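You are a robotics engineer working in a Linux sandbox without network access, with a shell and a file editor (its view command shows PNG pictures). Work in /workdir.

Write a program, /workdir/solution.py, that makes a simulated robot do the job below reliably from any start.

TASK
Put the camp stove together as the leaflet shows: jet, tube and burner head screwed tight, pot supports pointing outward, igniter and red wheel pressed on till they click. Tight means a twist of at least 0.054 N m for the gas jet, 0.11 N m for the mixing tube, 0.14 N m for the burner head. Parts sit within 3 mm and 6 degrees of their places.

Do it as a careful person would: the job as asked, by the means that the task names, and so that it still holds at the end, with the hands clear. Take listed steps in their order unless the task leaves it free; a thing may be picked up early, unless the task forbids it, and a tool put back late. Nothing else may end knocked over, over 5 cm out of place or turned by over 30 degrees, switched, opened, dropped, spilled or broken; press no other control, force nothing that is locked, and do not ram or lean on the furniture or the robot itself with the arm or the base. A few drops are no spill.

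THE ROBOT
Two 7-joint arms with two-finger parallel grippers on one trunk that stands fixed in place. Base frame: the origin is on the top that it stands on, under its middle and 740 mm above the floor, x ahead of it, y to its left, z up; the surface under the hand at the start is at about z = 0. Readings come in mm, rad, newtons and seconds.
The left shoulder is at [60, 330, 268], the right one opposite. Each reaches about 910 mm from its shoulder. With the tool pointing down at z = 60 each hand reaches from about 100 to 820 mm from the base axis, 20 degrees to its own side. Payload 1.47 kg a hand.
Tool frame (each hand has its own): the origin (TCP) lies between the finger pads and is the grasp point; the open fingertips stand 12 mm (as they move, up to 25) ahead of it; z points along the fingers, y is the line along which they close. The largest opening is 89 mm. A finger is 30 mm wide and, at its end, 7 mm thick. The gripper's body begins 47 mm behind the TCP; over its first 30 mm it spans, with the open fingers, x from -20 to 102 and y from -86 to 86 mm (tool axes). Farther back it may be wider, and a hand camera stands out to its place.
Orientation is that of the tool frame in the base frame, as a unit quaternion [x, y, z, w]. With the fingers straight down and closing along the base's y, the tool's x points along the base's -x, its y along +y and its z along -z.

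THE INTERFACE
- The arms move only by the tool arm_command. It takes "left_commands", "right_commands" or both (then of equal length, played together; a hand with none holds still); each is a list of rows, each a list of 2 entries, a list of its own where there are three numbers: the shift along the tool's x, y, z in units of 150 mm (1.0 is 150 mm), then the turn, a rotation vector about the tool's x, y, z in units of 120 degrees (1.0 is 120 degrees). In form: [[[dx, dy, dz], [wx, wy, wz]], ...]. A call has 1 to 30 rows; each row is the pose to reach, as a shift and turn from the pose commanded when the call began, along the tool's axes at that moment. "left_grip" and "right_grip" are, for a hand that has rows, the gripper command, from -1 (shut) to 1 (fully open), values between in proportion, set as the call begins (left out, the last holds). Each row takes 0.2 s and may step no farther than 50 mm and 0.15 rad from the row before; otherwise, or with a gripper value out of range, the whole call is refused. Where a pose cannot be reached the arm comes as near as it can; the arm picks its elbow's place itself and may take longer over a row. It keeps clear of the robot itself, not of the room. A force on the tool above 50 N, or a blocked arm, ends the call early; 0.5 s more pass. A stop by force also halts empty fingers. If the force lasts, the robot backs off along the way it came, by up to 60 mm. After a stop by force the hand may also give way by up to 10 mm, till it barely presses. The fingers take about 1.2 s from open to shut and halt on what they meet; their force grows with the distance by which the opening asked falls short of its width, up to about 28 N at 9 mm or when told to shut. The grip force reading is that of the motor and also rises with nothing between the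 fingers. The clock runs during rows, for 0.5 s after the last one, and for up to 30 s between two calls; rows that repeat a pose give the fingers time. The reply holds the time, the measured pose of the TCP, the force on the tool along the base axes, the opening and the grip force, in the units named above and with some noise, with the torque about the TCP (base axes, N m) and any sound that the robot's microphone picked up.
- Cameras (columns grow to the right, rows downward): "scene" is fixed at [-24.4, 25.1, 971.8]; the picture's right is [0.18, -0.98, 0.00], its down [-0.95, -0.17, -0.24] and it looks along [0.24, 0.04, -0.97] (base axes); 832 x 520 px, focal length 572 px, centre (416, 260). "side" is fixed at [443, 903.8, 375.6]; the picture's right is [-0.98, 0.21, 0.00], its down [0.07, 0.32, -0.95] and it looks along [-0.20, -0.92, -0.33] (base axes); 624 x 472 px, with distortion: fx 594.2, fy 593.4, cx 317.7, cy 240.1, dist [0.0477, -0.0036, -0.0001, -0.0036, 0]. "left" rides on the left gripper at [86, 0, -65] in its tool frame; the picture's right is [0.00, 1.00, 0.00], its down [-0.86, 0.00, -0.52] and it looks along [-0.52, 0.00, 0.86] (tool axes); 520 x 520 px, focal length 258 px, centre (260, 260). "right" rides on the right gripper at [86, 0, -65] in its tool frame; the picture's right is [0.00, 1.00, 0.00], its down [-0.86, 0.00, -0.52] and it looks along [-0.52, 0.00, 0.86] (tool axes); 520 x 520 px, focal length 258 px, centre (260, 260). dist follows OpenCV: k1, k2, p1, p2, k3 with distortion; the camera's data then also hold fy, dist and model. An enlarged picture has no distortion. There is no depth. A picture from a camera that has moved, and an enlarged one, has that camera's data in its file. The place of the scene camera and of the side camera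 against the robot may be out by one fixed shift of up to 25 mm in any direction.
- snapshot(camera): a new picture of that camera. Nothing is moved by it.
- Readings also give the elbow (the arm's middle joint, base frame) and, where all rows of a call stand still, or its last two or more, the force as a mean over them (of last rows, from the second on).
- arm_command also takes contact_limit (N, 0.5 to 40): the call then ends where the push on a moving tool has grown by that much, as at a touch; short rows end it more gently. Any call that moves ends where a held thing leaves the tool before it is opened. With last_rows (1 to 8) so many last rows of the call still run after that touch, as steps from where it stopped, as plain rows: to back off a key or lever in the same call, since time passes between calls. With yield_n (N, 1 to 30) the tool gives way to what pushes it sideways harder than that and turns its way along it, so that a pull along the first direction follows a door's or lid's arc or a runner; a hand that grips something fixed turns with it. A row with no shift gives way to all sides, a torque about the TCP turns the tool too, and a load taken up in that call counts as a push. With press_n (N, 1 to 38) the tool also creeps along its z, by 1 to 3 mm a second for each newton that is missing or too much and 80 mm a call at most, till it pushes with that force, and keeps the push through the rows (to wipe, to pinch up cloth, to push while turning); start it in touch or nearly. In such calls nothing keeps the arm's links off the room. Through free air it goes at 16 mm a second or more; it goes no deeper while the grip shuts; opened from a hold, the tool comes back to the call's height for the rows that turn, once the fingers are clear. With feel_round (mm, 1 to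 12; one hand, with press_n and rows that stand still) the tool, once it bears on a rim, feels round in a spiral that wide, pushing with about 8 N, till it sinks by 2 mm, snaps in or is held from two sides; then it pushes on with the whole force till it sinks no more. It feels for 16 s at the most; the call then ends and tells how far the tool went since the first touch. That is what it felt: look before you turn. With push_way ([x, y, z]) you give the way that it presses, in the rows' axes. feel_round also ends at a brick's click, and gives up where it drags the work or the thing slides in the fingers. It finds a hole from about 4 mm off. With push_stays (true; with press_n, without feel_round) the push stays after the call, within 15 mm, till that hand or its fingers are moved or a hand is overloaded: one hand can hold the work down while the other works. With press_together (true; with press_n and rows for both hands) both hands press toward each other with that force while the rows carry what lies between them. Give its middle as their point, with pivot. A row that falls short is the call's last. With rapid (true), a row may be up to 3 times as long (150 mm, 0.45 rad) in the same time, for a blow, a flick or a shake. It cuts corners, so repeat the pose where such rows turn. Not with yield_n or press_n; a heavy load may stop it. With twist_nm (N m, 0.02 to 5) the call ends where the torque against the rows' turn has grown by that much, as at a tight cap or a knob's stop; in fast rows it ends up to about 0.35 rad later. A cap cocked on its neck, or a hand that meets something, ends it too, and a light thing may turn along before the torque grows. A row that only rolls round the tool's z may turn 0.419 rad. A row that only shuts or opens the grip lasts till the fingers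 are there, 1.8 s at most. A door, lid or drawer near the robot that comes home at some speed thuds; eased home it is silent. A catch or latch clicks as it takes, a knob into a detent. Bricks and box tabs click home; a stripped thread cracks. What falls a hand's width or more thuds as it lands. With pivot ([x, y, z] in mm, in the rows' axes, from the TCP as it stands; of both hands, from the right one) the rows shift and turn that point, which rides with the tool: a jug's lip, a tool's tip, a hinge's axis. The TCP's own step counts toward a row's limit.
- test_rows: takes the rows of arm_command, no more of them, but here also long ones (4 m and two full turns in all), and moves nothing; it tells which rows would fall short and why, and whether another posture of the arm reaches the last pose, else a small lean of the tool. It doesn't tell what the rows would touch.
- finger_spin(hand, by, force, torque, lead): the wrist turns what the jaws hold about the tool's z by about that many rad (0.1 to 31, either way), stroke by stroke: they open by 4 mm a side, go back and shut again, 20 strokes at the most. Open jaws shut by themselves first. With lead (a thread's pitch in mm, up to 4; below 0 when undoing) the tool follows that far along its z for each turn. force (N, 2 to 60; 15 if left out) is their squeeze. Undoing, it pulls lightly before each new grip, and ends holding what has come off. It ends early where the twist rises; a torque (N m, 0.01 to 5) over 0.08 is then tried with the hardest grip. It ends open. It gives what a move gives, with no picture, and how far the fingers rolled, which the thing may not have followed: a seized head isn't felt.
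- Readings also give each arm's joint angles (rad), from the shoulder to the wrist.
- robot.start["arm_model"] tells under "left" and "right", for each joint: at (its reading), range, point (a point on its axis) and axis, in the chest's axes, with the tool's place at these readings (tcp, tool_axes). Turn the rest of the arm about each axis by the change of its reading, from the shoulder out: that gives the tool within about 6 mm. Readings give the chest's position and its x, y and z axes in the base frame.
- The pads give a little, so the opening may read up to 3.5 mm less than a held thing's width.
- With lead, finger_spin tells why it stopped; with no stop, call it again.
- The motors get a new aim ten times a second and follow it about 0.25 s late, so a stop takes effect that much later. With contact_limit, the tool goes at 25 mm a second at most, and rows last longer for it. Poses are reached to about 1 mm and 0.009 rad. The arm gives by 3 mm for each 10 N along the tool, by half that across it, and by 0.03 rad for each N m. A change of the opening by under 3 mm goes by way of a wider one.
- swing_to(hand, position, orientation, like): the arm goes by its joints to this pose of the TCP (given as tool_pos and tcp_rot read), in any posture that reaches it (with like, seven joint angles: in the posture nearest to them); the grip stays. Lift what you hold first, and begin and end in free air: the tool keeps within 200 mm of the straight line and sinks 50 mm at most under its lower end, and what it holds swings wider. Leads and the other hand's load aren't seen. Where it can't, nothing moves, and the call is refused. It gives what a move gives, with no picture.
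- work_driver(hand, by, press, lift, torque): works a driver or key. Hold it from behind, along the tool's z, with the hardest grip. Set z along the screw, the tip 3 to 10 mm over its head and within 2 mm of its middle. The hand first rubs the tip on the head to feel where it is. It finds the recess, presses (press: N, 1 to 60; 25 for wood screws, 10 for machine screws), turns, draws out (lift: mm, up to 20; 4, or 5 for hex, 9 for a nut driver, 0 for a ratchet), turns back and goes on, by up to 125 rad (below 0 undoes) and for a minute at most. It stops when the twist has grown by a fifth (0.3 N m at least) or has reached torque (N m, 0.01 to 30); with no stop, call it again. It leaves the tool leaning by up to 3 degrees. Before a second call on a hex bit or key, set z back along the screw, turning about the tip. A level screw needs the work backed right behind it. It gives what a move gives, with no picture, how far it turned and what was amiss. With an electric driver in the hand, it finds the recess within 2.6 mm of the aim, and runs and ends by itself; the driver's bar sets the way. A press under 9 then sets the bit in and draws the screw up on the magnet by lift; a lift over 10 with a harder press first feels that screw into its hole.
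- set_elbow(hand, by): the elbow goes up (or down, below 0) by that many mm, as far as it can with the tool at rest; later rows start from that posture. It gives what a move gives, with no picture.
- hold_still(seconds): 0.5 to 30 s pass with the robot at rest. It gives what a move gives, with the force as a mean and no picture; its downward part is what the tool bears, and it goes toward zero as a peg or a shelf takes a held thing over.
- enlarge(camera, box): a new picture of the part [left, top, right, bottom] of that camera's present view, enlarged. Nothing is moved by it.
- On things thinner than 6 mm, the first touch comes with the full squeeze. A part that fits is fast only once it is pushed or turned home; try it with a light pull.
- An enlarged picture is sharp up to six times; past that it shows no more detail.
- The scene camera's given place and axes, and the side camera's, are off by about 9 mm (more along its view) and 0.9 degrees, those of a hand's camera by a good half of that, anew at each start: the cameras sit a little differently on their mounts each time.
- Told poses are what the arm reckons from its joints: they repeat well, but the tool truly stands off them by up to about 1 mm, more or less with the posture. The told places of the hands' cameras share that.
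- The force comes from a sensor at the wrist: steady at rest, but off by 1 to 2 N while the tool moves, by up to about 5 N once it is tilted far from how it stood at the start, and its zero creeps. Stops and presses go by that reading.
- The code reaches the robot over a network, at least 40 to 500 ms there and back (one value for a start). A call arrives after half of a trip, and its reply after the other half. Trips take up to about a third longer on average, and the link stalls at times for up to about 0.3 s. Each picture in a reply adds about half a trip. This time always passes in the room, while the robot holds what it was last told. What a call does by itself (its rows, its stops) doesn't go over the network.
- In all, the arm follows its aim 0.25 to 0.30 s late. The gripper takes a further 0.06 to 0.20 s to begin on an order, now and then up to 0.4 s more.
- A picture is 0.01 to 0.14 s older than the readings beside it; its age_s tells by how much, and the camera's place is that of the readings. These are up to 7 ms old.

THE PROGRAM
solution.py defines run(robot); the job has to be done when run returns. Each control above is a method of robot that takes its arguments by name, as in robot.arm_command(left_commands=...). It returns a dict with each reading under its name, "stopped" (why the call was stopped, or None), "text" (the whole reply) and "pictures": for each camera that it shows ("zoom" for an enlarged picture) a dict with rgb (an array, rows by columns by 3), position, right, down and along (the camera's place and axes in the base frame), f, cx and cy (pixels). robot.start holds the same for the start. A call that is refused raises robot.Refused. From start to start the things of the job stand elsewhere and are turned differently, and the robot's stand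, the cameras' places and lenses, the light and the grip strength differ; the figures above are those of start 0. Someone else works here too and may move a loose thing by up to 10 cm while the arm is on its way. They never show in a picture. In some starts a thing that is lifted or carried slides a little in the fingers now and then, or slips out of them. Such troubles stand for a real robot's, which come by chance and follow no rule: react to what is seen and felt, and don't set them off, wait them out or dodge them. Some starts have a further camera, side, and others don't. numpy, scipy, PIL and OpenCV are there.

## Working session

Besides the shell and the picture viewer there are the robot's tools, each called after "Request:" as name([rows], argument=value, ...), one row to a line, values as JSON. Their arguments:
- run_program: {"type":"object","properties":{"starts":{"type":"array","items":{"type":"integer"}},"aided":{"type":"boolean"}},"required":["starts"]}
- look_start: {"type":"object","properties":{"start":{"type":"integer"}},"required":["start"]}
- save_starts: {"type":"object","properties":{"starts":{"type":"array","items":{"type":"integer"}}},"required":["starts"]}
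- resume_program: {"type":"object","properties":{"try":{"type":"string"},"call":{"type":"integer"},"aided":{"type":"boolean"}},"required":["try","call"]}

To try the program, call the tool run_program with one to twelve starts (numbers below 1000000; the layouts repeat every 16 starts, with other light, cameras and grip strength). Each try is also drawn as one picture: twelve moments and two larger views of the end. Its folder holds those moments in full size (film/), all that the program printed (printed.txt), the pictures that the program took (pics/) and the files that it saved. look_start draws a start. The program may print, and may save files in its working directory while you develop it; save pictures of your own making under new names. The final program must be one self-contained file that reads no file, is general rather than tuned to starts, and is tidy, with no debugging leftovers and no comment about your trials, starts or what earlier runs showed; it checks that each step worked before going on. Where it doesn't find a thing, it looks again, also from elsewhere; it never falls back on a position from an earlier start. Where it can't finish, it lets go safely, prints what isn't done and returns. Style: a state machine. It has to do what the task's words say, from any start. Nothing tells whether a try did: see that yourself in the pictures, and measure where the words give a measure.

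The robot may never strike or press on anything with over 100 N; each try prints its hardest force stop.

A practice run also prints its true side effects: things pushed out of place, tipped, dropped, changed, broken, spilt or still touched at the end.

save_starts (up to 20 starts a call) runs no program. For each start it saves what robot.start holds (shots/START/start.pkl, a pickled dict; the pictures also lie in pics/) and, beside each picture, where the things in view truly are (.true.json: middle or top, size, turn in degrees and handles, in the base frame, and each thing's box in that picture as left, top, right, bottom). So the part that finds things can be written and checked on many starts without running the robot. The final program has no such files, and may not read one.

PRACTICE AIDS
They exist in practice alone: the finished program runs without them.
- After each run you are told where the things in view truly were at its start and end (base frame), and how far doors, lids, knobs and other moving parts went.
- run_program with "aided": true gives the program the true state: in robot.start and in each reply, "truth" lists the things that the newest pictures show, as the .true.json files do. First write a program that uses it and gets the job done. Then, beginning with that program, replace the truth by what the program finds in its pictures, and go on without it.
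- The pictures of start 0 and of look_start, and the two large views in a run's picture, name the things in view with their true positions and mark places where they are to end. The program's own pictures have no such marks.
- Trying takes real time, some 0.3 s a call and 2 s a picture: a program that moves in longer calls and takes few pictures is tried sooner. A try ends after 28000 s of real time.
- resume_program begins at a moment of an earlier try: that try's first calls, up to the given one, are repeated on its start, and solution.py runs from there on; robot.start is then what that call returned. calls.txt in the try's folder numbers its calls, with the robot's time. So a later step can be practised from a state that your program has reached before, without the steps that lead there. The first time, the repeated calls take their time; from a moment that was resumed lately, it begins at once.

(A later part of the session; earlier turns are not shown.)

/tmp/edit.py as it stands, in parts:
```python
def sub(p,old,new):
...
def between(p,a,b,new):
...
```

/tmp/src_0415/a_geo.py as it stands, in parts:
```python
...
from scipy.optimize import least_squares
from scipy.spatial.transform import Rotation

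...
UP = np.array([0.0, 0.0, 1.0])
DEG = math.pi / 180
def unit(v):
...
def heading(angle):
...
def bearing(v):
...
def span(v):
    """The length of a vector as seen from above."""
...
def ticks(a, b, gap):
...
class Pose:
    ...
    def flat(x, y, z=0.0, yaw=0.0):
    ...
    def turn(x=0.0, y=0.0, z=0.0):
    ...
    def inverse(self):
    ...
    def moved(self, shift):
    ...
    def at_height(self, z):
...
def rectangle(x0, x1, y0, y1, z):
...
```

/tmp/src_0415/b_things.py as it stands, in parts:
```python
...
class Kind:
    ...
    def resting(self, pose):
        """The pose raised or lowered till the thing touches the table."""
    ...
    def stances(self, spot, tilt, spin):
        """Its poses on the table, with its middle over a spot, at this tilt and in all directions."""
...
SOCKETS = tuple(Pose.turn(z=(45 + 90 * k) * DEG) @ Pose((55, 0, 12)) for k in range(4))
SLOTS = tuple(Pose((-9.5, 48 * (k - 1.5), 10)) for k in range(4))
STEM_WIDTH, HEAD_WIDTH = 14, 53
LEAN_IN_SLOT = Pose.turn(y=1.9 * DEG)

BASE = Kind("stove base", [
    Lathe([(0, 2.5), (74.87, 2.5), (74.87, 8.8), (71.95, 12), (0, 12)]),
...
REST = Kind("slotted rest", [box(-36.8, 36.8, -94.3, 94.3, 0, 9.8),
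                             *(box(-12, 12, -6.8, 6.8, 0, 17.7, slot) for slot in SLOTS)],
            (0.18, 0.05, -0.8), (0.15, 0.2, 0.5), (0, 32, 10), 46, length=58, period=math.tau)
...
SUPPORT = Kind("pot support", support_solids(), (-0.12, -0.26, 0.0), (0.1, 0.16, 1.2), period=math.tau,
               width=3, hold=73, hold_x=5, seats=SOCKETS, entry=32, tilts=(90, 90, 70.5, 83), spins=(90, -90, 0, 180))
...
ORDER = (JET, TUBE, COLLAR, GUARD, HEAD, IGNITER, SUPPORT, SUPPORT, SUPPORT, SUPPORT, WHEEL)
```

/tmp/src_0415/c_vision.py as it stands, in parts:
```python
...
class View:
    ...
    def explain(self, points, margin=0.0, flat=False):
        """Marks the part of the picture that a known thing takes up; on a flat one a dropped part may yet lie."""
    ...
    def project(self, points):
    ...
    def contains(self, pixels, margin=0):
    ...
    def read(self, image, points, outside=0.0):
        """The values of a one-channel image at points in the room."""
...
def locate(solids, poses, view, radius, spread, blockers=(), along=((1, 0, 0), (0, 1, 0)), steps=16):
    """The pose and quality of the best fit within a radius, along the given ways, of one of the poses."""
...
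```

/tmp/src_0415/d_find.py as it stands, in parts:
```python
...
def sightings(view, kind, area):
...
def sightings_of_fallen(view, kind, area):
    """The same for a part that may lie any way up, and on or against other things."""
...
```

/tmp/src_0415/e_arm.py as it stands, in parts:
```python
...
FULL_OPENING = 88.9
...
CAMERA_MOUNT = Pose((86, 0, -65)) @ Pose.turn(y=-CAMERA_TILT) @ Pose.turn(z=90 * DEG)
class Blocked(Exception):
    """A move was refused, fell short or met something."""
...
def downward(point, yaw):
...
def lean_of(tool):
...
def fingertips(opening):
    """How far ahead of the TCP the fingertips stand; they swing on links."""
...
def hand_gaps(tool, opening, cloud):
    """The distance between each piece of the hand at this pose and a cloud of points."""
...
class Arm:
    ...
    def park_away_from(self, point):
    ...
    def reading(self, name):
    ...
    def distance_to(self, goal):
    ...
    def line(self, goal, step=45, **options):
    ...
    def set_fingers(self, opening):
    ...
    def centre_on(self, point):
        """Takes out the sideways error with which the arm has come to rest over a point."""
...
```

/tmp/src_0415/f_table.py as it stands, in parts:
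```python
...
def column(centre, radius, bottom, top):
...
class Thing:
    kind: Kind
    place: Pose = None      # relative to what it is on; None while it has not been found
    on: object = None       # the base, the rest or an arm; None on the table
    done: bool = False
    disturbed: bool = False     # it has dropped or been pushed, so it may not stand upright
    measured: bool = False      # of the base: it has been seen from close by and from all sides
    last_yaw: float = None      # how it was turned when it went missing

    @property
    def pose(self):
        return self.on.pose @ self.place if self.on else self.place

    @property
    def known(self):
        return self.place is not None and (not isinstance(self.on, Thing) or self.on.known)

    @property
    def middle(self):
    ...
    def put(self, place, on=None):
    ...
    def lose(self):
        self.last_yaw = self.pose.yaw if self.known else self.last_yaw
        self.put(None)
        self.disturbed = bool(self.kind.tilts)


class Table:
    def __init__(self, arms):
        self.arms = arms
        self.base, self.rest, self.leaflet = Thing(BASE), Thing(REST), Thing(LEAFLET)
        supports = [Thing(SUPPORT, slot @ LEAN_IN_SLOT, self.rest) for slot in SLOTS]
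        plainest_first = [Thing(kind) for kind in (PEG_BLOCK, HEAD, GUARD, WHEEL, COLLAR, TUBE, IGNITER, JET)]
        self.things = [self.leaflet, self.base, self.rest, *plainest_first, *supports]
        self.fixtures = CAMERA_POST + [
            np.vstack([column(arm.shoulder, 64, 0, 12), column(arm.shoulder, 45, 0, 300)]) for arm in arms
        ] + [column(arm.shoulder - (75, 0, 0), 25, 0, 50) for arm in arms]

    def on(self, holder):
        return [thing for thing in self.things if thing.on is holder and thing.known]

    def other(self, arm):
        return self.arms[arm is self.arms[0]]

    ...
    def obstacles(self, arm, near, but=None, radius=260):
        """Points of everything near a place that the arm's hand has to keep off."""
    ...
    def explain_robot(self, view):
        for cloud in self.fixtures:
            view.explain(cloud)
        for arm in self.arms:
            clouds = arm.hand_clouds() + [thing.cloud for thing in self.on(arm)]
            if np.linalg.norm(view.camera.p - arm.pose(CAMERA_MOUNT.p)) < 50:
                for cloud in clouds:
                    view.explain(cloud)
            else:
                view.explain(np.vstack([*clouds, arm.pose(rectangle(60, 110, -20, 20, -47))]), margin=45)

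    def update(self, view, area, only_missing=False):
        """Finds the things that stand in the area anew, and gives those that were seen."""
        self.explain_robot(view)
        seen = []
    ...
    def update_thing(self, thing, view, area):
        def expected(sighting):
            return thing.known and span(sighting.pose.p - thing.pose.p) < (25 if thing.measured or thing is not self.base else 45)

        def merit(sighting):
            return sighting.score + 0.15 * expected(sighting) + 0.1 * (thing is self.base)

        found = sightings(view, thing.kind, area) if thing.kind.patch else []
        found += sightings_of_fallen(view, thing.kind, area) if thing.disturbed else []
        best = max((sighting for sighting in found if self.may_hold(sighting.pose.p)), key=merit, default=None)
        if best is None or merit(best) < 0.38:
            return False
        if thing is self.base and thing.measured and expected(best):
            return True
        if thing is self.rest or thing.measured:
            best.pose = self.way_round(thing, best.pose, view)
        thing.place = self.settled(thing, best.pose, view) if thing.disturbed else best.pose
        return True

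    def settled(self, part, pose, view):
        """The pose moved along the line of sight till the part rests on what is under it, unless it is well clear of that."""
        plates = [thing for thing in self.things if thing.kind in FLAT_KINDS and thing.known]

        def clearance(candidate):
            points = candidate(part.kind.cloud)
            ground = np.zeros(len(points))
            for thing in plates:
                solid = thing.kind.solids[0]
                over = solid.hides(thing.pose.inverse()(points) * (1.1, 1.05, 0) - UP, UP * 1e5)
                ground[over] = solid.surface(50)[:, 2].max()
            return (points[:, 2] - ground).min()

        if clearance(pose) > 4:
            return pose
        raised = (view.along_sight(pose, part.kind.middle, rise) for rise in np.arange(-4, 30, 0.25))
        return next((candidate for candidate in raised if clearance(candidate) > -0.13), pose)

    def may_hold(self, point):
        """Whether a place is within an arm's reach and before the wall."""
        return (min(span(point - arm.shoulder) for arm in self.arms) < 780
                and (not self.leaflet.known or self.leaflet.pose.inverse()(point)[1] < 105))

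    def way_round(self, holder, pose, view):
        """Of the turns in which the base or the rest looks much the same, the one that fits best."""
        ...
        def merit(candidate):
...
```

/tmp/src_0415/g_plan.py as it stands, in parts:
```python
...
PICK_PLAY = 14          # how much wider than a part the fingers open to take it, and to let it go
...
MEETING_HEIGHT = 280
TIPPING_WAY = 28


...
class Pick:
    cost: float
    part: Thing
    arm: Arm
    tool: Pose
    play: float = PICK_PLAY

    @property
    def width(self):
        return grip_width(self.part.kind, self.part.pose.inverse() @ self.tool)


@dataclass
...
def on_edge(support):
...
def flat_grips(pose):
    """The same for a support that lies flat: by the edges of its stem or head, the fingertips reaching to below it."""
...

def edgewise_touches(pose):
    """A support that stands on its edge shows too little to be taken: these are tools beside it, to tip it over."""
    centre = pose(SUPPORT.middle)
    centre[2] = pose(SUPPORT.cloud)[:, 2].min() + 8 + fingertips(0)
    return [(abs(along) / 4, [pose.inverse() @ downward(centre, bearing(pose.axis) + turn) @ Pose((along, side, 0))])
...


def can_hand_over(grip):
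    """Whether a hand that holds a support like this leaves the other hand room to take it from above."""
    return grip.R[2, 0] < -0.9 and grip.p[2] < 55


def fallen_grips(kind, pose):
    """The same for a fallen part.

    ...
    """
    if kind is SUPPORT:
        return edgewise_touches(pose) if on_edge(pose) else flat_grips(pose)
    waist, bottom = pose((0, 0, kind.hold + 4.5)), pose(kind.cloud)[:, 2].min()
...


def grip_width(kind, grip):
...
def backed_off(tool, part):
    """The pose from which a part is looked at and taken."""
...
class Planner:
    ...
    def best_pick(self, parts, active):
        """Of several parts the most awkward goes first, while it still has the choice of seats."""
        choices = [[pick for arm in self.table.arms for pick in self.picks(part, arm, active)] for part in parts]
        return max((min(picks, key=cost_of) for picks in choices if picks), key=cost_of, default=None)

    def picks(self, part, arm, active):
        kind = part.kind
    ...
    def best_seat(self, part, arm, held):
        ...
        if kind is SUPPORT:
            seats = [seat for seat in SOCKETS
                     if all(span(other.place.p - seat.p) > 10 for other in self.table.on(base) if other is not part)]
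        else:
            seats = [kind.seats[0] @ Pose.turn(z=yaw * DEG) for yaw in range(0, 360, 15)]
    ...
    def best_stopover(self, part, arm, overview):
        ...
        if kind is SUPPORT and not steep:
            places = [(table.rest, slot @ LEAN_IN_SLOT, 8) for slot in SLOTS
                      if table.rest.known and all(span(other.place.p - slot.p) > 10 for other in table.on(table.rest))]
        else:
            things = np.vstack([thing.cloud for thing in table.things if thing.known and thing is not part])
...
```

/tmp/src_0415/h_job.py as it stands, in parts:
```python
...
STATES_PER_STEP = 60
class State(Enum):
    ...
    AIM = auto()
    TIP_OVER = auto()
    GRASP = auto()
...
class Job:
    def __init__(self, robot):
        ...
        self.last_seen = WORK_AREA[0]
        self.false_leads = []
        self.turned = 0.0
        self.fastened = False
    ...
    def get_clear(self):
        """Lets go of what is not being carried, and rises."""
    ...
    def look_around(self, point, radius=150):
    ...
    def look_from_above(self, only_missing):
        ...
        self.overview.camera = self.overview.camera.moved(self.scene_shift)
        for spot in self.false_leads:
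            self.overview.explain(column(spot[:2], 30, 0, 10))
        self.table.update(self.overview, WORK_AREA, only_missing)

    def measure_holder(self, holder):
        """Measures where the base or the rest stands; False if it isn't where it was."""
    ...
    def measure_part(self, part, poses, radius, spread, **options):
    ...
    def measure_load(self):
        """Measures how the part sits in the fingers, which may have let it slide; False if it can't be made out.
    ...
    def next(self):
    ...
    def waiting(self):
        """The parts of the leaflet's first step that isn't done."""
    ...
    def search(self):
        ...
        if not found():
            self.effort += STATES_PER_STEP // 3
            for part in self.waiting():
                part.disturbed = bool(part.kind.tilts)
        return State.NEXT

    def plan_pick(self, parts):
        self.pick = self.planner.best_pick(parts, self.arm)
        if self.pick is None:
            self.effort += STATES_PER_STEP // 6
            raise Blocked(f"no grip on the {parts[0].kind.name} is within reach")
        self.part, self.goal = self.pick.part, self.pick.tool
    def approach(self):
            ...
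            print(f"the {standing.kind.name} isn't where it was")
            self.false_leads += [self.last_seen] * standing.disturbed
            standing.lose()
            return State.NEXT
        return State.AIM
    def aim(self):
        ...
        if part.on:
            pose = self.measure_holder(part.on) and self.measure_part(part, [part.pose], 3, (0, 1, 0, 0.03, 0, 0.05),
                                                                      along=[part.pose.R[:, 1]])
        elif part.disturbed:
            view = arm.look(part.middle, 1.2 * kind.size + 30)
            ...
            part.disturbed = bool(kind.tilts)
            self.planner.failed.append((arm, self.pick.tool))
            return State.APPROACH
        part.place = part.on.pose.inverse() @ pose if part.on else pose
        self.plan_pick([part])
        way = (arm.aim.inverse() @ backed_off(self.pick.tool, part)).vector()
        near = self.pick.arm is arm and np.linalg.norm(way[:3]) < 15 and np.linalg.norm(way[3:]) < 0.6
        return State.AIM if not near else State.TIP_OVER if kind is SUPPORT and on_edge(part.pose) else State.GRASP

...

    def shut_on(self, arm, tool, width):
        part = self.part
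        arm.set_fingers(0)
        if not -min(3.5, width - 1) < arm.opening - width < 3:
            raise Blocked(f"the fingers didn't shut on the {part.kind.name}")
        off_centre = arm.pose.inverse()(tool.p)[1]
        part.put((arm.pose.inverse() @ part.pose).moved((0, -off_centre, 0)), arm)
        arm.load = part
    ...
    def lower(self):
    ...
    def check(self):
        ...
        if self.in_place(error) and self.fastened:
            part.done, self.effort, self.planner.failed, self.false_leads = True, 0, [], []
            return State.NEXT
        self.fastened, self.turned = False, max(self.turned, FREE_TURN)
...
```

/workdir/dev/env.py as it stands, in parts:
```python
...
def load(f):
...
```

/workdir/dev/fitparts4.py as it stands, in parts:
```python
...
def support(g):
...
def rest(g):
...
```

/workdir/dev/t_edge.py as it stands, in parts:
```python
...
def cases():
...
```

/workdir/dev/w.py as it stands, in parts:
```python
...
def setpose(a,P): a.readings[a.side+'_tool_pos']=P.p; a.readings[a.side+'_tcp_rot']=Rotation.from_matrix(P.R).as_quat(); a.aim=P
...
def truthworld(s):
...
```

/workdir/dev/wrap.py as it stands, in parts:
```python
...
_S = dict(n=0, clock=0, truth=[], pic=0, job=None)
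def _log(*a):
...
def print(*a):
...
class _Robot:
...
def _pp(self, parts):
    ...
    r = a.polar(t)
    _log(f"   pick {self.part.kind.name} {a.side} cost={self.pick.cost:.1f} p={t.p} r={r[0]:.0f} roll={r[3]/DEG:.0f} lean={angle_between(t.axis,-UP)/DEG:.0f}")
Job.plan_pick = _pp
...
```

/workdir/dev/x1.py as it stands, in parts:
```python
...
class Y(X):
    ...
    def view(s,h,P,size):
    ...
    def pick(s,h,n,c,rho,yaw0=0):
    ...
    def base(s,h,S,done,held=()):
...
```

View /tmp/m.png

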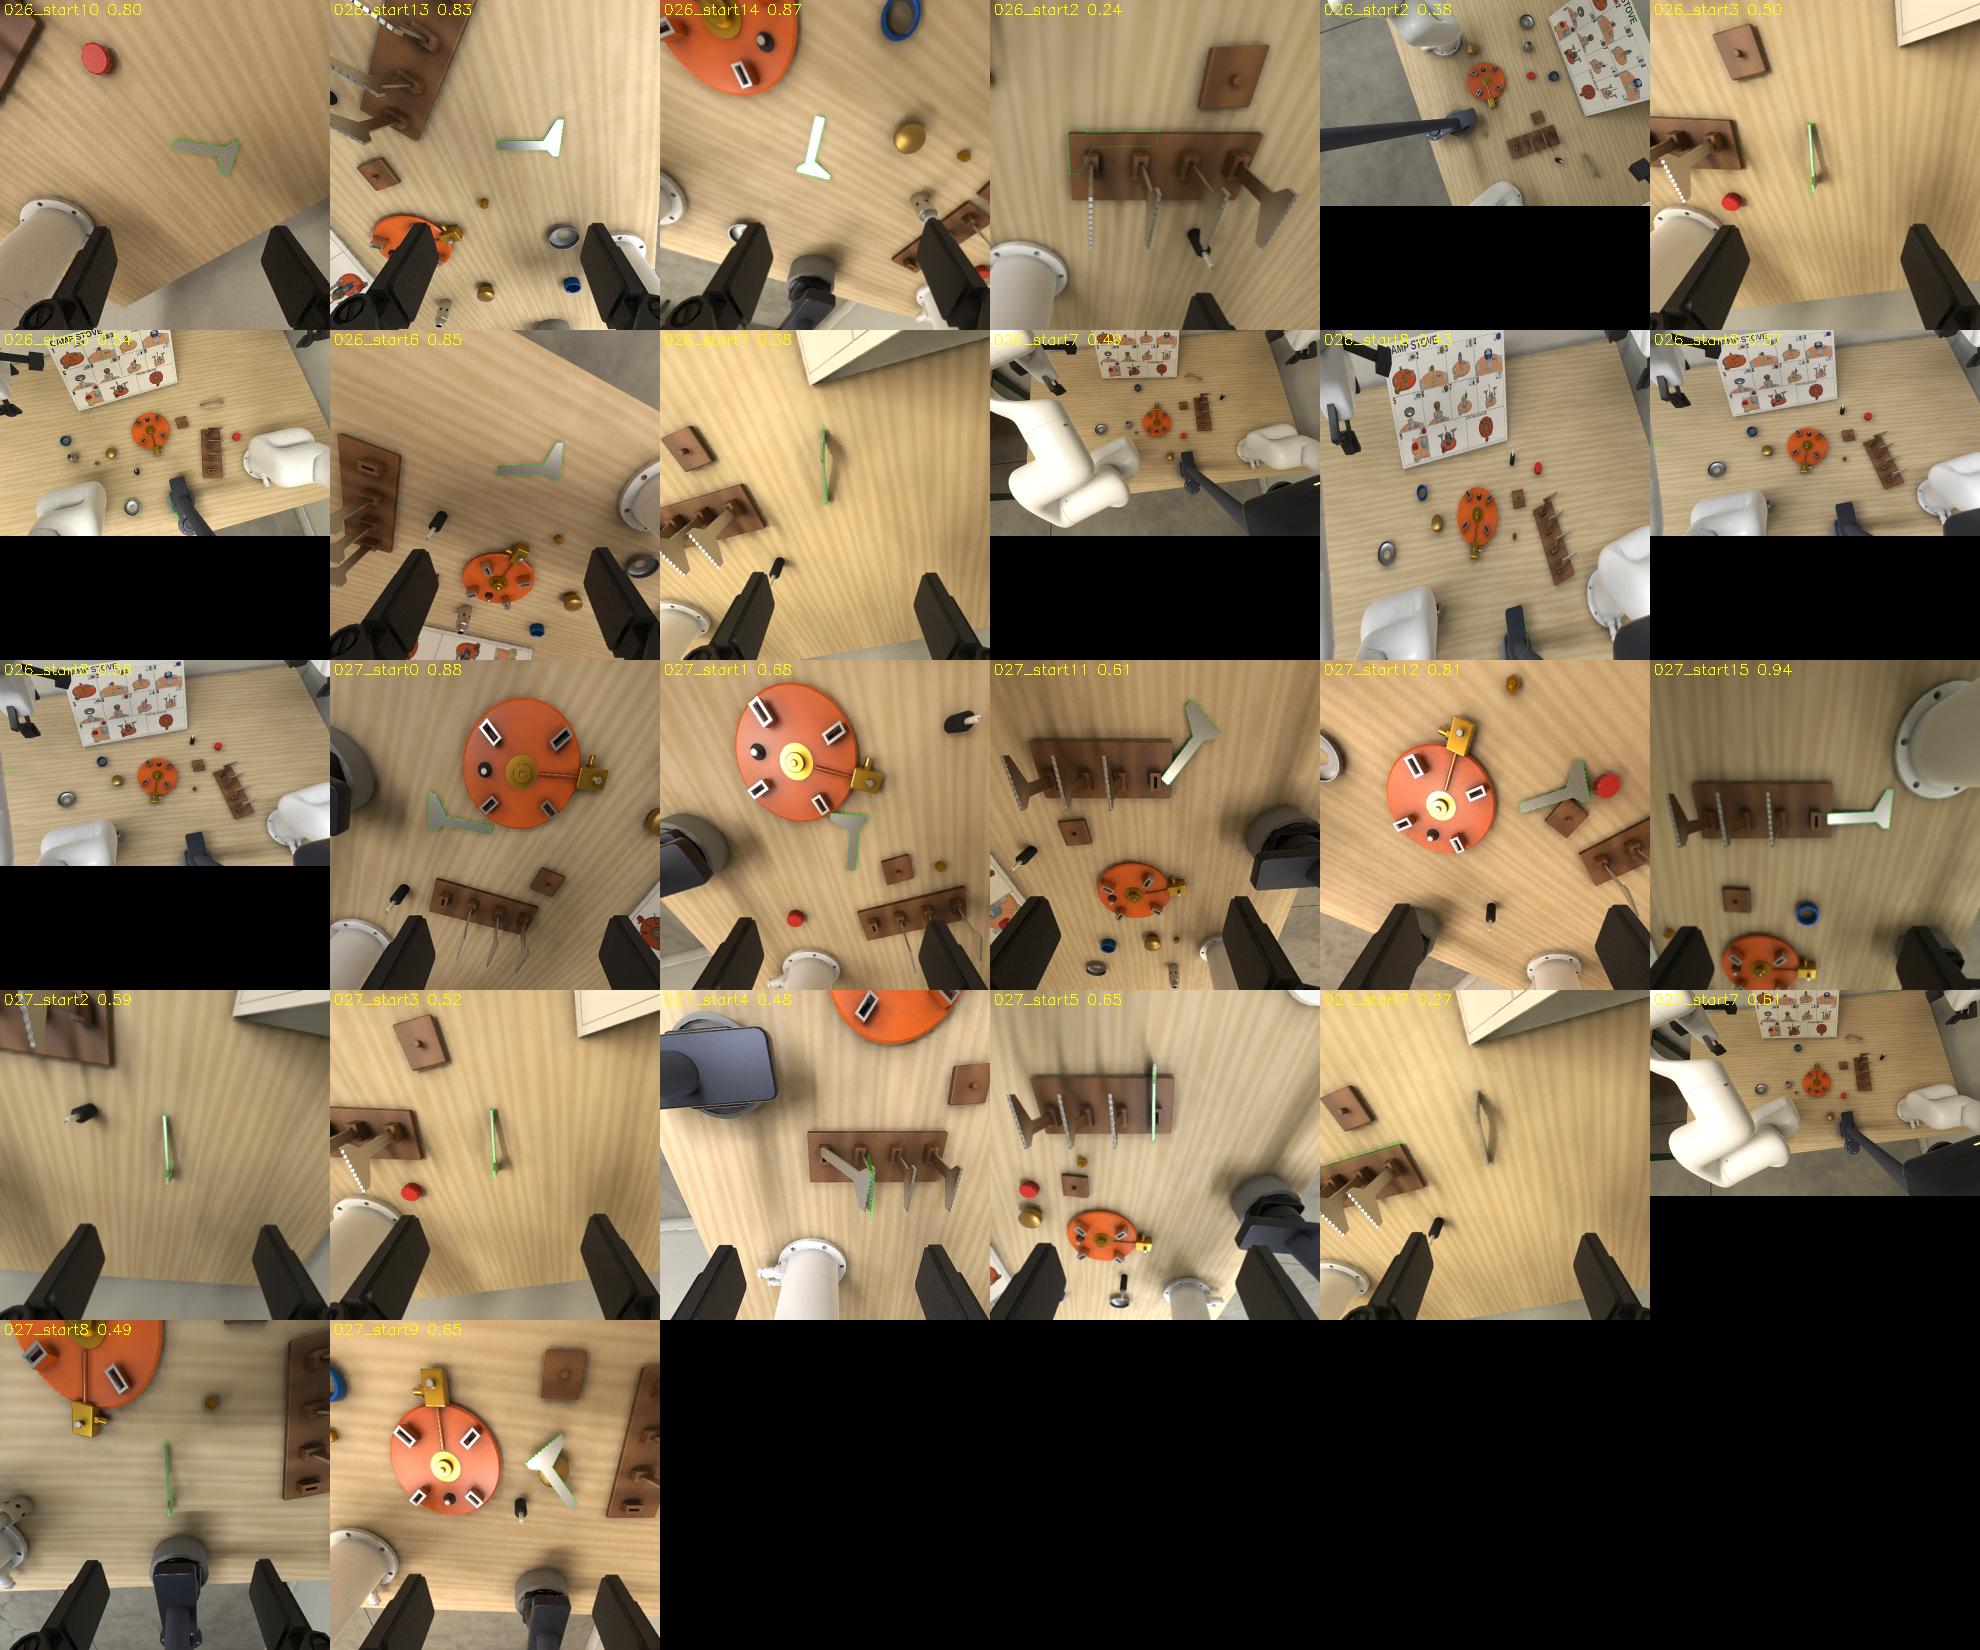

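```bash
cd /workdir; cat /tmp/e.py - > /tmp/edit.py <<'EOF'
sub('a_geo.py','from scipy.spatial.transform','from scipy.spatial import KDTree\nfrom scipy.spatial.transform')
# ---- table
sub('f_table.py','''    last_yaw: float = None      # how it was turned when it went missing
''','''    last_yaw: float = None      # how it was turned when it went missing
    doubts: int = 0             # how often it has failed to show from close by
    elusive: bool = False       # a whole search has missed it, so a faint sighting is worth a closer look
''')
sub('f_table.py','''        self.disturbed = bool(self.kind.tilts)

''','''        self.disturbed, self.doubts = bool(self.kind.tilts), 0

''')
sub('f_table.py','''        ] + [column(arm.shoulder - (75, 0, 0), 25, 0, 50) for arm in arms]
''','''        ] + [column(arm.shoulder - (75, 0, 0), 25, 0, 50) for arm in arms]
        self.false_leads = []
''')
sub('f_table.py','''    def other(self, arm):''','''    def vacant(self, holder, seats, but=None):
        taken = [thing.place.p for thing in self.on(holder) if thing is not but]
        return [seat for seat in seats if holder.known and all(span(spot - seat.p) > 10 for spot in taken)]

    def other(self, arm):''')
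sub('f_table.py','''                view.explain(np.vstack([*clouds, arm.pose(rectangle(60, 110, -20, 20, -47))]), margin=45)
''','''                view.explain(np.vstack([*clouds, arm.pose(rectangle(60, 110, -20, 20, -47))]), margin=45)
                joints = arm.shoulder + 268 * UP, arm.reading("elbow"), arm.pose((0, 0, -300))
                for a, b in zip(joints, joints[1:]):
                    view.explain(ticks(a, b, 40), margin=60)
''')
sub('f_table.py','''        found = sightings(view, thing.kind, area) if thing.kind.patch else []
        found += sightings_of_fallen(view, thing.kind, area) if thing.disturbed else []
        best = max((sighting for sighting in found if self.may_hold(sighting.pose.p)), key=merit, default=None)
        if best is None or merit(best) < 0.38:
            return False
''','''        if thing.kind is SUPPORT and not thing.known and self.back_in_slot(thing, view):
            return True
        for spot in self.false_leads if thing.disturbed and not thing.known else []:
            view.explain(column(spot[:2], 30, 0, 10))
        found = sightings(view, thing.kind, area) if thing.kind.patch else []
        found += sightings_of_fallen(view, thing.kind, area) if thing.disturbed else []
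        best = max((sighting for sighting in found if self.may_hold(sighting.pose(thing.kind.middle))), key=merit, default=None)
        if best is None or merit(best) < (0.24 if thing.elusive and not thing.known else 0.38):
            return False
''')
sub('f_table.py','''    def settled(self, part, pose, view):''','''    def back_in_slot(self, support, view):
        """Whether a support that has slipped from the fingers stands in the rest again."""
        for slot in self.vacant(self.rest, SLOTS):
            poses = [self.rest.pose @ slot @ LEAN_IN_SLOT @ lean for lean in SIDE_LEANS]
            in_view = view.contains(view.project(poses[0](SUPPORT.cloud))).all()
            if in_view and locate(SUPPORT.solids, poses, view, 6, (1, 2, 0, 0.03, 0.02, 0.05), steps=8)[1] > 0.7:
                support.put(slot @ LEAN_IN_SLOT, self.rest)
                return True
        return False

    def settled(self, part, pose, view):''')
sub('f_table.py','''        """Whether a place is within an arm's reach and before the wall."""
        return (min(span(point - arm.shoulder) for arm in self.arms) < 780
''','''        """Whether a place is off the robot's feet, within an arm's reach and before the wall."""
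        return (70 < min(span(point - arm.shoulder) for arm in self.arms) < 780 and span(point) > 70
''')
sub('b_things.py','''LEAN_IN_SLOT = Pose.turn(y=1.9 * DEG)
''','''LEAN_IN_SLOT = Pose.turn(y=1.9 * DEG)
SIDE_LEANS = [Pose.turn(x=a * DEG) for a in (0, -1.5, 1.5, -3, 3, -4.5, 4.5)]
''')
# ---- planner
sub('g_plan.py','TIPPING_WAY = 28\n','NUDGE_OPENING = 4\nNUDGE_WAY = 40\nNUDGE_COST = 70         # a fallen part is rather pushed to a better place than taken by a worse grip than this\n')
sub('g_plan.py','''    play: float = PICK_PLAY

    @property
    def width(self):
        return grip_width(self.part.kind, self.part.pose.inverse() @ self.tool)
''','''    play: float = PICK_PLAY
    push: tuple = ()        # of a nudge: the way that the shut fingers go from there

    @property
    def width(self):
        return NUDGE_OPENING if self.push else grip_width(self.part.kind, self.part.pose.inverse() @ self.tool)
''')
between('g_plan.py','def edgewise_touches','def can_hand_over','''def touches(points, way, edgewise):
    """Tools whose shut fingers stand just behind a part that is to be pushed one way, each with its cost and level."""
    offsets = points - points.mean(0)
    for across in (0, -12, 12, -24, 24):
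        lane = points[np.abs(offsets @ np.cross(UP, way) - across) < 4]
        if len(lane):
            hit = lane[(lane @ way).argmin()].copy()
            level = points[np.linalg.norm((points - hit)[:, :2], axis=1) < 6, 2].min()
            hit[2] = points[:, 2].min() + 8 if edgewise else level + 0.8 if level > 2.5 else -1.5
            for quarter, lean in product(range(4), (0, -14, 14, -28, 28)):
                tool = (downward(hit, bearing(way) + quarter * 90 * DEG) @ Pose.turn(y=lean * DEG)
                        @ Pose((15 * np.sign(lean), 0, -fingertips(NUDGE_OPENING))))
                if np.sign(lean) * tool.R[:, 0] @ way < 0.5:
                    yield abs(across) / 3 + abs(lean) / 3, tool, max(level, hit[2] - 1, 2)


''')
sub('g_plan.py','return edgewise_touches(pose) if on_edge(pose) else flat_grips(pose)','return [] if on_edge(pose) else flat_grips(pose)')
between('g_plan.py','        choices = [[pick for arm','    def picks(self','''        choices = []
        for part in parts:
            picks = [pick for arm in self.table.arms for pick in self.picks(part, arm, active)]
            if not part.on and all(part.fallen and pick.cost > NUDGE_COST for pick in picks):
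                picks += self.nudges(part, active)
            choices += [min(picks, key=cost_of)] if picks else []
        return max(choices, key=cost_of, default=None)

    def nudges(self, part, active):
        """Pushes that take a part out of a tight place, or lay a support that stands on its edge flat."""
        table, points = self.table, part.cloud
        edgewise = part.kind is SUPPORT and on_edge(part.pose)
        clouds = [table.obstacles(arm, part.middle, but=part) for arm in table.arms]
        neighbours = KDTree(clouds[0])

        def trouble(way):
            gaps = [neighbours.query(points + way * gone + 4 * UP)[0] for gone in ticks(10, NUDGE_WAY, 10)]
            end = part.middle + way * NUDGE_WAY
            radius = min(span(end - arm.shoulder) for arm in table.arms)
            return (600 * max(np.mean(gap < 3.5) for gap in gaps) + np.mean(40 - gaps[-1].clip(0, 40))
                    + max(0, 290 - radius) / 3 + span(end - table.base.pose.p) / 30)

        ways = [heading(bearing(part.pose.R[:, 1]) + a * DEG) for a in range(0, 360, 180 if edgewise else 20)]
        troubles = np.array([trouble(way) for way in ways])
        options = [(more + cost, way, tool, level) for way, more in zip(ways, troubles - troubles.min())
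                   for cost, tool, level in touches(points, way, edgewise)]
        found = []
        for cost, way, tool, level in sorted(options, key=lambda option: option[0]):
            if NUDGE_COST + cost > min((pick.cost for pick in found), default=NUDGE_COST + 80):
                break
            starts = (tool.moved(-way * back) for back in range(4, 44, 3))
            start = next((pose for pose in starts
                          if hand_gaps(pose, NUDGE_OPENING, points).min() > (12 if edgewise else 4)), None)
            push = way * (12 + 14 if edgewise else 4 + NUDGE_WAY)
            for arm, cloud in zip(table.arms, clouds) if start else ():
                strain = max(self.strain(arm, start.moved(push * share), NUDGE_OPENING, cloud[cloud[:, 2] > level + 0.5])
                             for share in (0, 0.5, 1))
                if strain < math.inf:
                    found.append(Pick(NUDGE_COST + cost + strain + 6 * (arm is not active), part, arm, start, 0, tuple(push)))
        return found

''')
sub('g_plan.py','''            seats = [seat for seat in SOCKETS
                     if all(span(other.place.p - seat.p) > 10 for other in self.table.on(base) if other is not part)]
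''','''            seats = self.table.vacant(base, SOCKETS, but=part)
''')
sub('g_plan.py','''            places = [(table.rest, slot @ LEAN_IN_SLOT, 8) for slot in SLOTS
                      if table.rest.known and all(span(other.place.p - slot.p) > 10 for other in table.on(table.rest))]
''','''            places = [(table.rest, slot @ LEAN_IN_SLOT, 8) for slot in table.vacant(table.rest, SLOTS)]
''')
# ---- job
sub('h_job.py','    TIP_OVER = auto()','    NUDGE = auto()')
sub('h_job.py','        self.false_leads = []\n','')
sub('h_job.py','''        for spot in self.false_leads:
            self.overview.explain(column(spot[:2], 30, 0, 10))
''','')
sub('h_job.py','''            self.effort += STATES_PER_STEP // 3
            for part in self.waiting():
                part.disturbed = bool(part.kind.tilts)
''','''            self.effort += STATES_PER_STEP // 4
            self.table.false_leads = []
            for part in self.waiting():
                part.disturbed, part.elusive = bool(part.kind.tilts), part.disturbed
''')
sub('h_job.py','''            self.effort += STATES_PER_STEP // 6
            raise Blocked(''','''            self.effort += STATES_PER_STEP // 12
            for part in parts:
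                if not part.on:
                    self.give_up_sighting(part)
            raise Blocked(''')
sub('h_job.py','''    def plan_pick(self, parts):''','''    def give_up_sighting(self, thing):
        self.table.false_leads += [thing.middle] * thing.disturbed
        thing.lose()

    def plan_pick(self, parts):''')
sub('h_job.py','''            self.false_leads += [self.last_seen] * standing.disturbed
            standing.lose()
''','''            self.give_up_sighting(standing)
''')
sub('h_job.py','''            pose = self.measure_holder(part.on) and self.measure_part(part, [part.pose], 3, (0, 1, 0, 0.03, 0, 0.05),
                                                                      along=[part.pose.R[:, 1]])
''','''            pose = self.measure_holder(part.on) and self.measure_part(
                part, [part.pose @ lean for lean in SIDE_LEANS], 2, (0, 1, 0, 0.03, 0, 0.05), along=[part.pose.R[:, 1]])
''')
sub('h_job.py','''            self.planner.failed.append((arm, self.pick.tool))
            return State.APPROACH
''','''            self.planner.failed.append((arm, self.pick.tool))
            part.doubts += 1
            if part.doubts > 3:
                self.give_up_sighting(part)
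            return State.NEXT
''')
between('h_job.py','        return State.AIM if not near else State.TIP_OVER','    def shut_on','''        return State.AIM if not near else State.NUDGE if self.pick.push else State.GRASP

    def reach_down(self):
        """Brings the fingers down beside the part; by one that lies low they may go till they touch what it lies on."""
        arm, part, tool, width = self.arm, self.part, self.pick.tool, self.pick.width
        lies_low = part.fallen or self.pick.push
        if not -1 < arm.opening - width - self.pick.play < 1 + 7 * bool(part.on):
            arm.set_fingers(width + self.pick.play)
        over = backed_off(tool, part) @ Pose((0, 0, 16))
        arm.line(over)
        if self.pick.play < PICK_PLAY:
            arm.centre_on(over.p)
        if arm.line(tool.moved(arm.aim.p - over.p), step=10, contact_limit=5 if lies_low else 8):
            if not lies_low or arm.distance_to(tool) > 5.5:
                raise Blocked(f"the fingers met something on the way to the {part.kind.name}")
            arm.line(arm.aim.moved(UP * (0.2 + fingertips(width) - fingertips(arm.opening))))

    def nudge(self):
        """Pushes a part that offers no grip to where it does."""
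        arm, part = self.arm, self.part
        self.reach_down()
        if arm.line(arm.aim.moved(self.pick.push + UP * 0.3), step=5, contact_limit=5):
            self.planner.failed.append((arm, self.pick.tool))
        arm.line(arm.aim.moved(unit(self.pick.push) * -4))
        self.get_clear()
        part.lose()
        arm.set_fingers(FULL_OPENING)
        self.look_around(self.last_seen)
        return State.NEXT

    def grasp(self):
        arm, tool = self.arm, self.pick.tool
        self.reach_down()
        arm.centre_on(tool.p)
        self.shut_on(arm, tool, self.pick.width)
        arm.line(arm.aim.moved(UP * 30), step=6)
        self.measure_load()
        return State.CARRY

''')
sub('h_job.py','''            part.done, self.effort, self.planner.failed, self.false_leads = True, 0, [], []
''','''            part.done, self.effort, self.planner.failed, self.table.false_leads = True, 0, [], []
''')
EOF
python3 /tmp/edit.py && ./build.sh dev
cat > dev/t_nudge.py <<'EOF'
exec(open('/workdir/dev/w.py').read())
import re
from multiprocessing import Pool
exec(open('/workdir/dev/t_edge.py').read().split('def cases')[1].split('def one')[0].join(['def cases','']))
def one(c):
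    run,s,n,f,side=c; arms,tb=truthworld(s); v=load(f); t0=time.time()
    a=arms[side=='r']; setpose(a,v.camera@CAMERA_MOUNT.inverse()); area=(a.pose.at_height(0).p,200)
    tb.rest.place=locate(REST.solids,[tb.rest.pose@Pose.turn(z=k*DEG) for k in (-3,0,3)],v,12,(8,8,0,0,0,0.02),steps=6)[0]
    tb.rest.place=tb.way_round(tb.rest,tb.rest.place,v)
    qs=[]
    for slot in SLOTS:
        poses=[tb.rest.pose@slot@LEAN_IN_SLOT@lean for lean in SIDE_LEANS]
        qs.append(locate(SUPPORT.solids, poses, v, 6, (1, 2, 0, 0.03, 0.02, 0.05), steps=8)[1] if v.contains(v.project(poses[0](SUPPORT.cloud))).all() else -1)
    return f'{run[5:]} {n} slots {np.array(qs)} %.1fs'%(time.time()-t0)
with Pool(2) as p: 
    for o in p.map(one,[c for c in cases() if c[4]]): print(o)
EOF
export OMP_NUM_THREADS=1 OPENBLAS_NUM_THREADS=1; time timeout 300 python3 dev/t_nudge.py
```

```text
2240 solution.py
026_start10 51 slots [-1 -1 -1 -1] 0.1s
026_start13 52 slots [-1 -1 -1 -1] 0.1s
026_start14 54 slots [ 0.28  0.13 -1.   -1.  ] 0.3s
026_start2 47 slots [0.94 0.89 0.8  0.71] 0.5s
026_start3 51 slots [-1.   -1.   -1.    0.76] 0.2s
026_start6 51 slots [-1 -1 -1 -1] 0.1s
026_start7 52 slots [-1.   -1.   -1.    0.88] 0.2s
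026_start8 43 slots [0.8  0.67 0.7  0.62] 0.4s
027_start0 54 slots [0.36 0.85 0.81 0.72] 0.4s
027_start1 52 slots [0.73 0.78 0.32 0.75] 0.5s
027_start11 50 slots [0.57 0.86 0.87 0.85] 0.5s
027_start12 52 slots [ 0.83 -1.   -1.   -1.  ] 0.2s
027_start15 51 slots [0.48 0.82 0.76 0.75] 0.4s
027_start2 53 slots [-1 -1 -1 -1] 0.1s
027_start3 51 slots [-1.   -1.   -1.    0.75] 0.2s
027_start4 49 slots [0.57 0.74 0.88 0.84] 0.5s
027_start5 50 slots [0.84 0.87 0.77 0.78] 0.5s
027_start7 51 slots [-1.  -1.  -1.   0.9] 0.2s
027_start8 54 slots [-1 -1 -1 -1] 0.1s
027_start9 54 slots [-1 -1 -1 -1] 0.1s
real	0m3.630s
user	0m6.022s
sys	0m0.184s
```

```bash
cd /workdir; cat /tmp/e.py - > /tmp/edit.py <<'EOF'
sub('f_table.py','''            if in_view and locate(SUPPORT.solids, poses, view, 6, (1, 2, 0, 0.03, 0.02, 0.05), steps=8)[1] > 0.7:
''','''            untried = all(span(poses[0].p - spot) > 20 for spot in self.false_leads)
            if in_view and untried and locate(SUPPORT.solids, poses, view, 6, (1, 2, 0, 0.03, 0.02, 0.05), steps=8)[1] > 0.7:
''')
sub('h_job.py','''            part.doubts += 1
            if part.doubts > 3:
                self.give_up_sighting(part)
            return State.NEXT
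''','''            self.doubt(part)
            return State.NEXT
''')
sub('h_job.py','''    def plan_pick(self, parts):''','''    def doubt(self, part):
        part.doubts += 1
        if part.doubts > 3:
            self.give_up_sighting(part)

    def plan_pick(self, parts):''')
sub('h_job.py','''        if not -min(3.5, width - 1) < arm.opening - width < 3:
            raise''','''        if not -min(3.5, width - 1) < arm.opening - width < 3:
            if not isinstance(part.on, Arm):
                self.doubt(part)
            raise''')
EOF
python3 /tmp/edit.py && ./build.sh dev
cat > dev/t_nudge2.py <<'EOF'
exec(open('/workdir/dev/w.py').read())
from multiprocessing import Pool
def one(c):
    s,k=c; rng=np.random.default_rng(100*s+k); arms,tb=truthworld(s); t0=time.time()
    for a in arms: a.park_away_from(tb.base.pose.p); setpose(a,a.parking)
    sup=[x for x in tb.things if x.kind is SUPPORT]; part=sup[0]
    for x in tb.things:
        if x.kind in ORDER: x.put(None)
    part.lose()
    others=np.vstack([t.cloud for t in tb.things if t.known]+tb.fixtures); tree=KDTree(others)
    for _ in range(500):
        spot=tb.rest.pose((rng.uniform(-80,80),rng.uniform(-150,150),0))
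        tilt,spin=((90,90),(90,-90),(90,90),(70.5,0))[rng.integers(4)]
        st=SUPPORT.stances(spot,tilt,spin); pose=st[rng.integers(len(st))]
        on=np.all(np.abs(tb.rest.pose.inverse()(pose(SUPPORT.cloud).mean(0))[:2])<(36,94))
        pose=pose.moved(UP*9.8*on)
        pts=pose(SUPPORT.cloud)
        loc=tb.rest.pose.inverse()(pts)
        if not on and np.any((np.abs(loc[:,0])<38)&(np.abs(loc[:,1])<95)): continue
        d=tree.query(pts+4*UP)[0].min()
        if 3.5<d<15 and min(span(p-a.shoulder) for a in arms for p in pts[::20])>66: break
    part.put(pose); pl=Planner(tb); o=f'{s},{k} on={on} edge={on_edge(pose)} r={min(span(part.middle-a.shoulder) for a in arms):.0f}:'
    for n in range(4):
        t0=time.time(); pk=pl.best_pick([part],arms[1])
        if pk is None: o+=f' NONE {time.time()-t0:.0f}s'; break
        o+=f' {"nudge" if pk.push else "grip"} {pk.cost:.0f} lean {lean_of(pk.tool)/DEG:.0f} {time.time()-t0:.0f}s;'
        if not pk.push or on_edge(pose): break
        pose=pose.moved(unit(pk.push)*40); on=np.all(np.abs(tb.rest.pose.inverse()(pose(SUPPORT.cloud).mean(0))[:2])<(36,94))
        pose=SUPPORT.resting(pose).moved(UP*9.8*on); part.put(pose)
    return o
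with Pool(2) as p:
    for o in p.imap(one,[(s,k) for s in range(16) for k in range(3)]): print(o)
EOF
export OMP_NUM_THREADS=1 OPENBLAS_NUM_THREADS=1; time timeout 400 python3 dev/t_nudge2.py
```

```text
2246 solution.py
0,0 on=False edge=True r=290: nudge 74 lean 0 0s;
0,1 on=False edge=False r=393: grip 20 lean 0 0s;
0,2 on=False edge=False r=383: grip 20 lean 0 0s;
1,0 on=False edge=True r=412: nudge 74 lean 0 0s;
1,1 on=False edge=True r=134: NONE 0s
1,2 on=False edge=True r=307: NONE 0s
2,0 on=False edge=True r=239: nudge 76 lean 0 0s;
2,1 on=True edge=True r=275: nudge 99 lean 28 0s;
2,2 on=True edge=False r=179: grip 14 lean 0 0s;
3,0 on=True edge=True r=247: nudge 91 lean 0 0s;
3,1 on=False edge=False r=238: nudge 98 lean 0 4s; grip 17 lean 0 0s;
3,2 on=False edge=False r=131: nudge 94 lean 28 0s; grip 11 lean 0 0s;
4,0 on=True edge=True r=231: nudge 75 lean 0 0s;
4,1 on=True edge=True r=193: nudge 143 lean 14 0s;
4,2 on=True edge=False r=226: grip 108 lean 0 3s;
5,0 on=True edge=True r=392: nudge 72 lean 0 0s;
5,1 on=False edge=False r=447: grip 8 lean 0 0s;
5,2 on=False edge=True r=315: nudge 96 lean 14 0s;
6,0 on=True edge=False r=439: grip 16 lean 0 0s;
6,1 on=False edge=False r=470: grip 7 lean 0 0s;
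6,2 on=False edge=True r=486: nudge 79 lean 0 0s;
7,0 on=False edge=True r=388: nudge 74 lean 0 0s;
7,1 on=False edge=False r=363: grip 6 lean 0 0s;
7,2 on=False edge=False r=189: grip 22 lean 0 0s;
8,0 on=False edge=False r=143: nudge 95 lean 28 1s; nudge 83 lean 14 1s; grip 9 lean 0 0s;
8,1 on=False edge=True r=253: nudge 98 lean 14 0s;
8,2 on=False edge=True r=322: nudge 74 lean 0 0s;
9,0 on=False edge=False r=290: grip 75 lean 0 1s;
9,1 on=False edge=False r=417: grip 16 lean 0 0s;
9,2 on=False edge=False r=418: grip 6 lean 0 0s;
10,0 on=False edge=False r=255: grip 22 lean 0 0s;
10,1 on=False edge=False r=180: nudge 90 lean 14 1s; grip 75 lean 0 1s;
10,2 on=True edge=True r=243: nudge 74 lean 0 0s;
11,0 on=True edge=False r=314: grip 11 lean 0 0s;
11,1 on=True edge=True r=288: nudge 73 lean 0 0s;
11,2 on=True edge=True r=257: nudge 73 lean 0 0s;
12,0 on=False edge=False r=253: grip 9 lean 0 0s;
12,1 on=False edge=False r=463: grip 6 lean 0 0s;
12,2 on=False edge=True r=366: nudge 79 lean 0 0s;
13,0 on=False edge=False r=397: grip 13 lean 0 0s;
13,1 on=False edge=False r=436: grip 18 lean 0 0s;
13,2 on=False edge=False r=520: grip 13 lean 0 0s;
14,0 on=False edge=False r=274: grip 6 lean 0 0s;
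14,1 on=False edge=False r=122: NONE 1s
14,2 on=False edge=True r=114: NONE 0s
15,0 on=True edge=False r=254: grip 22 lean 0 0s;
15,1 on=False edge=False r=302: grip 8 lean 0 0s;
15,2 on=False edge=False r=387: grip 5 lean 0 0s;
real	0m9.519s
user	0m18.189s
sys	0m0.100s
```

```bash
cd /workdir; cat /tmp/e.py - > /tmp/edit.py <<'EOF'
sub('g_plan.py','''        ways = [heading(bearing(part.pose.R[:, 1]) + a * DEG) for a in range(0, 360, 180 if edgewise else 20)]
        troubles = np.array([trouble(way) for way in ways])
''','''        ways = [heading(bearing(part.pose.R[:, 1]) + a * DEG) for a in range(0, 360, 20)]
        ways = [way for way in ways if not edgewise or abs(way @ part.pose.R[:, 1]) > 0.7]
        troubles = np.array([trouble(way) - 100 * edgewise * abs(way @ part.pose.R[:, 1]) for way in ways])
''')
EOF
python3 /tmp/edit.py
cat > dev/x6.py <<'EOF'

def run(robot):
    job = _S['job'] = Job(_Robot(robot))
    rng = np.random.default_rng(int(abs(robot.start["left_tool_pos"][0]) * 10) + 1)
    try:
        state = State.SURVEY
        while state is not State.APPROACH:
            state = getattr(job, state.name.lower())()
        for t in job.table.things:
            if t.kind in ORDER and t.kind is not SUPPORT: t.done = True
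        while state is not State.CARRY:
            state = getattr(job, state.name.lower())()
        arm, part = job.arm, job.part
        rise = rng.uniform(10, 115); side = rng.uniform(0, 25) * (rng.random() < 0.7)
        print(f"drop from {30 + rise:.0f} aside {side:.0f}")
        way = unit((job.table.base.pose.p - arm.aim.p) * (1, 1, 0))
        arm.line(arm.aim.moved(UP * rise + way * side))
        spot = arm.aim.at_height(0).p
        with suppress(Blocked, Lost): arm.line(arm.aim.moved(UP * 30 + way * side), step=10, opening=10)
        arm.load = None; arm.squeezing = False; part.lose(); job.last_seen = spot
        job.get_clear(); arm.set_fingers(FULL_OPENING); job.look_around(spot, 200)
        job.inspect = lambda: State.DONE
        job.survey = job.next
        job.run()
    except Exception:
        _log(_tb.format_exc()); builtins.print(_tb.format_exc())
    builtins.print("clock", job.robot.last["clock"], "calls", _S['n'])
_S['limit']=330
EOF
sed -i 's/lean={angle_between(t.axis,-UP)\/DEG:.0f}")/lean={angle_between(t.axis,-UP)\/DEG:.0f} push={np.array(self.pick.push)}")/' dev/wrap.py
export OMP_NUM_THREADS=1 OPENBLAS_NUM_THREADS=1; timeout 400 python3 dev/t_nudge2.py | grep -E 'NONE|edge=True'; ./build.sh dev dev/x6.py
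```

```text
0,0 on=False edge=True r=290: nudge 74 lean 0 0s;
1,0 on=False edge=True r=412: nudge 74 lean 0 0s;
1,1 on=False edge=True r=134: nudge 100 lean 28 1s;
1,2 on=False edge=True r=307: nudge 85 lean 0 1s;
2,0 on=False edge=True r=239: nudge 76 lean 0 0s;
2,1 on=True edge=True r=275: nudge 76 lean 0 0s;
3,0 on=True edge=True r=247: nudge 79 lean 0 0s;
4,0 on=True edge=True r=231: nudge 80 lean 14 0s;
4,1 on=True edge=True r=193: nudge 82 lean 0 0s;
5,0 on=True edge=True r=392: nudge 72 lean 0 0s;
5,2 on=False edge=True r=315: nudge 96 lean 14 1s;
6,2 on=False edge=True r=486: nudge 79 lean 0 0s;
7,0 on=False edge=True r=388: nudge 74 lean 0 0s;
8,1 on=False edge=True r=253: nudge 80 lean 0 0s;
8,2 on=False edge=True r=322: nudge 74 lean 0 0s;
10,2 on=True edge=True r=243: nudge 74 lean 0 0s;
11,1 on=True edge=True r=288: nudge 73 lean 0 0s;
11,2 on=True edge=True r=257: nudge 73 lean 0 0s;
12,2 on=False edge=True r=366: nudge 75 lean 0 0s;
14,1 on=False edge=False r=122: NONE 1s
14,2 on=False edge=True r=114: NONE 1s
2275 solution.py
```

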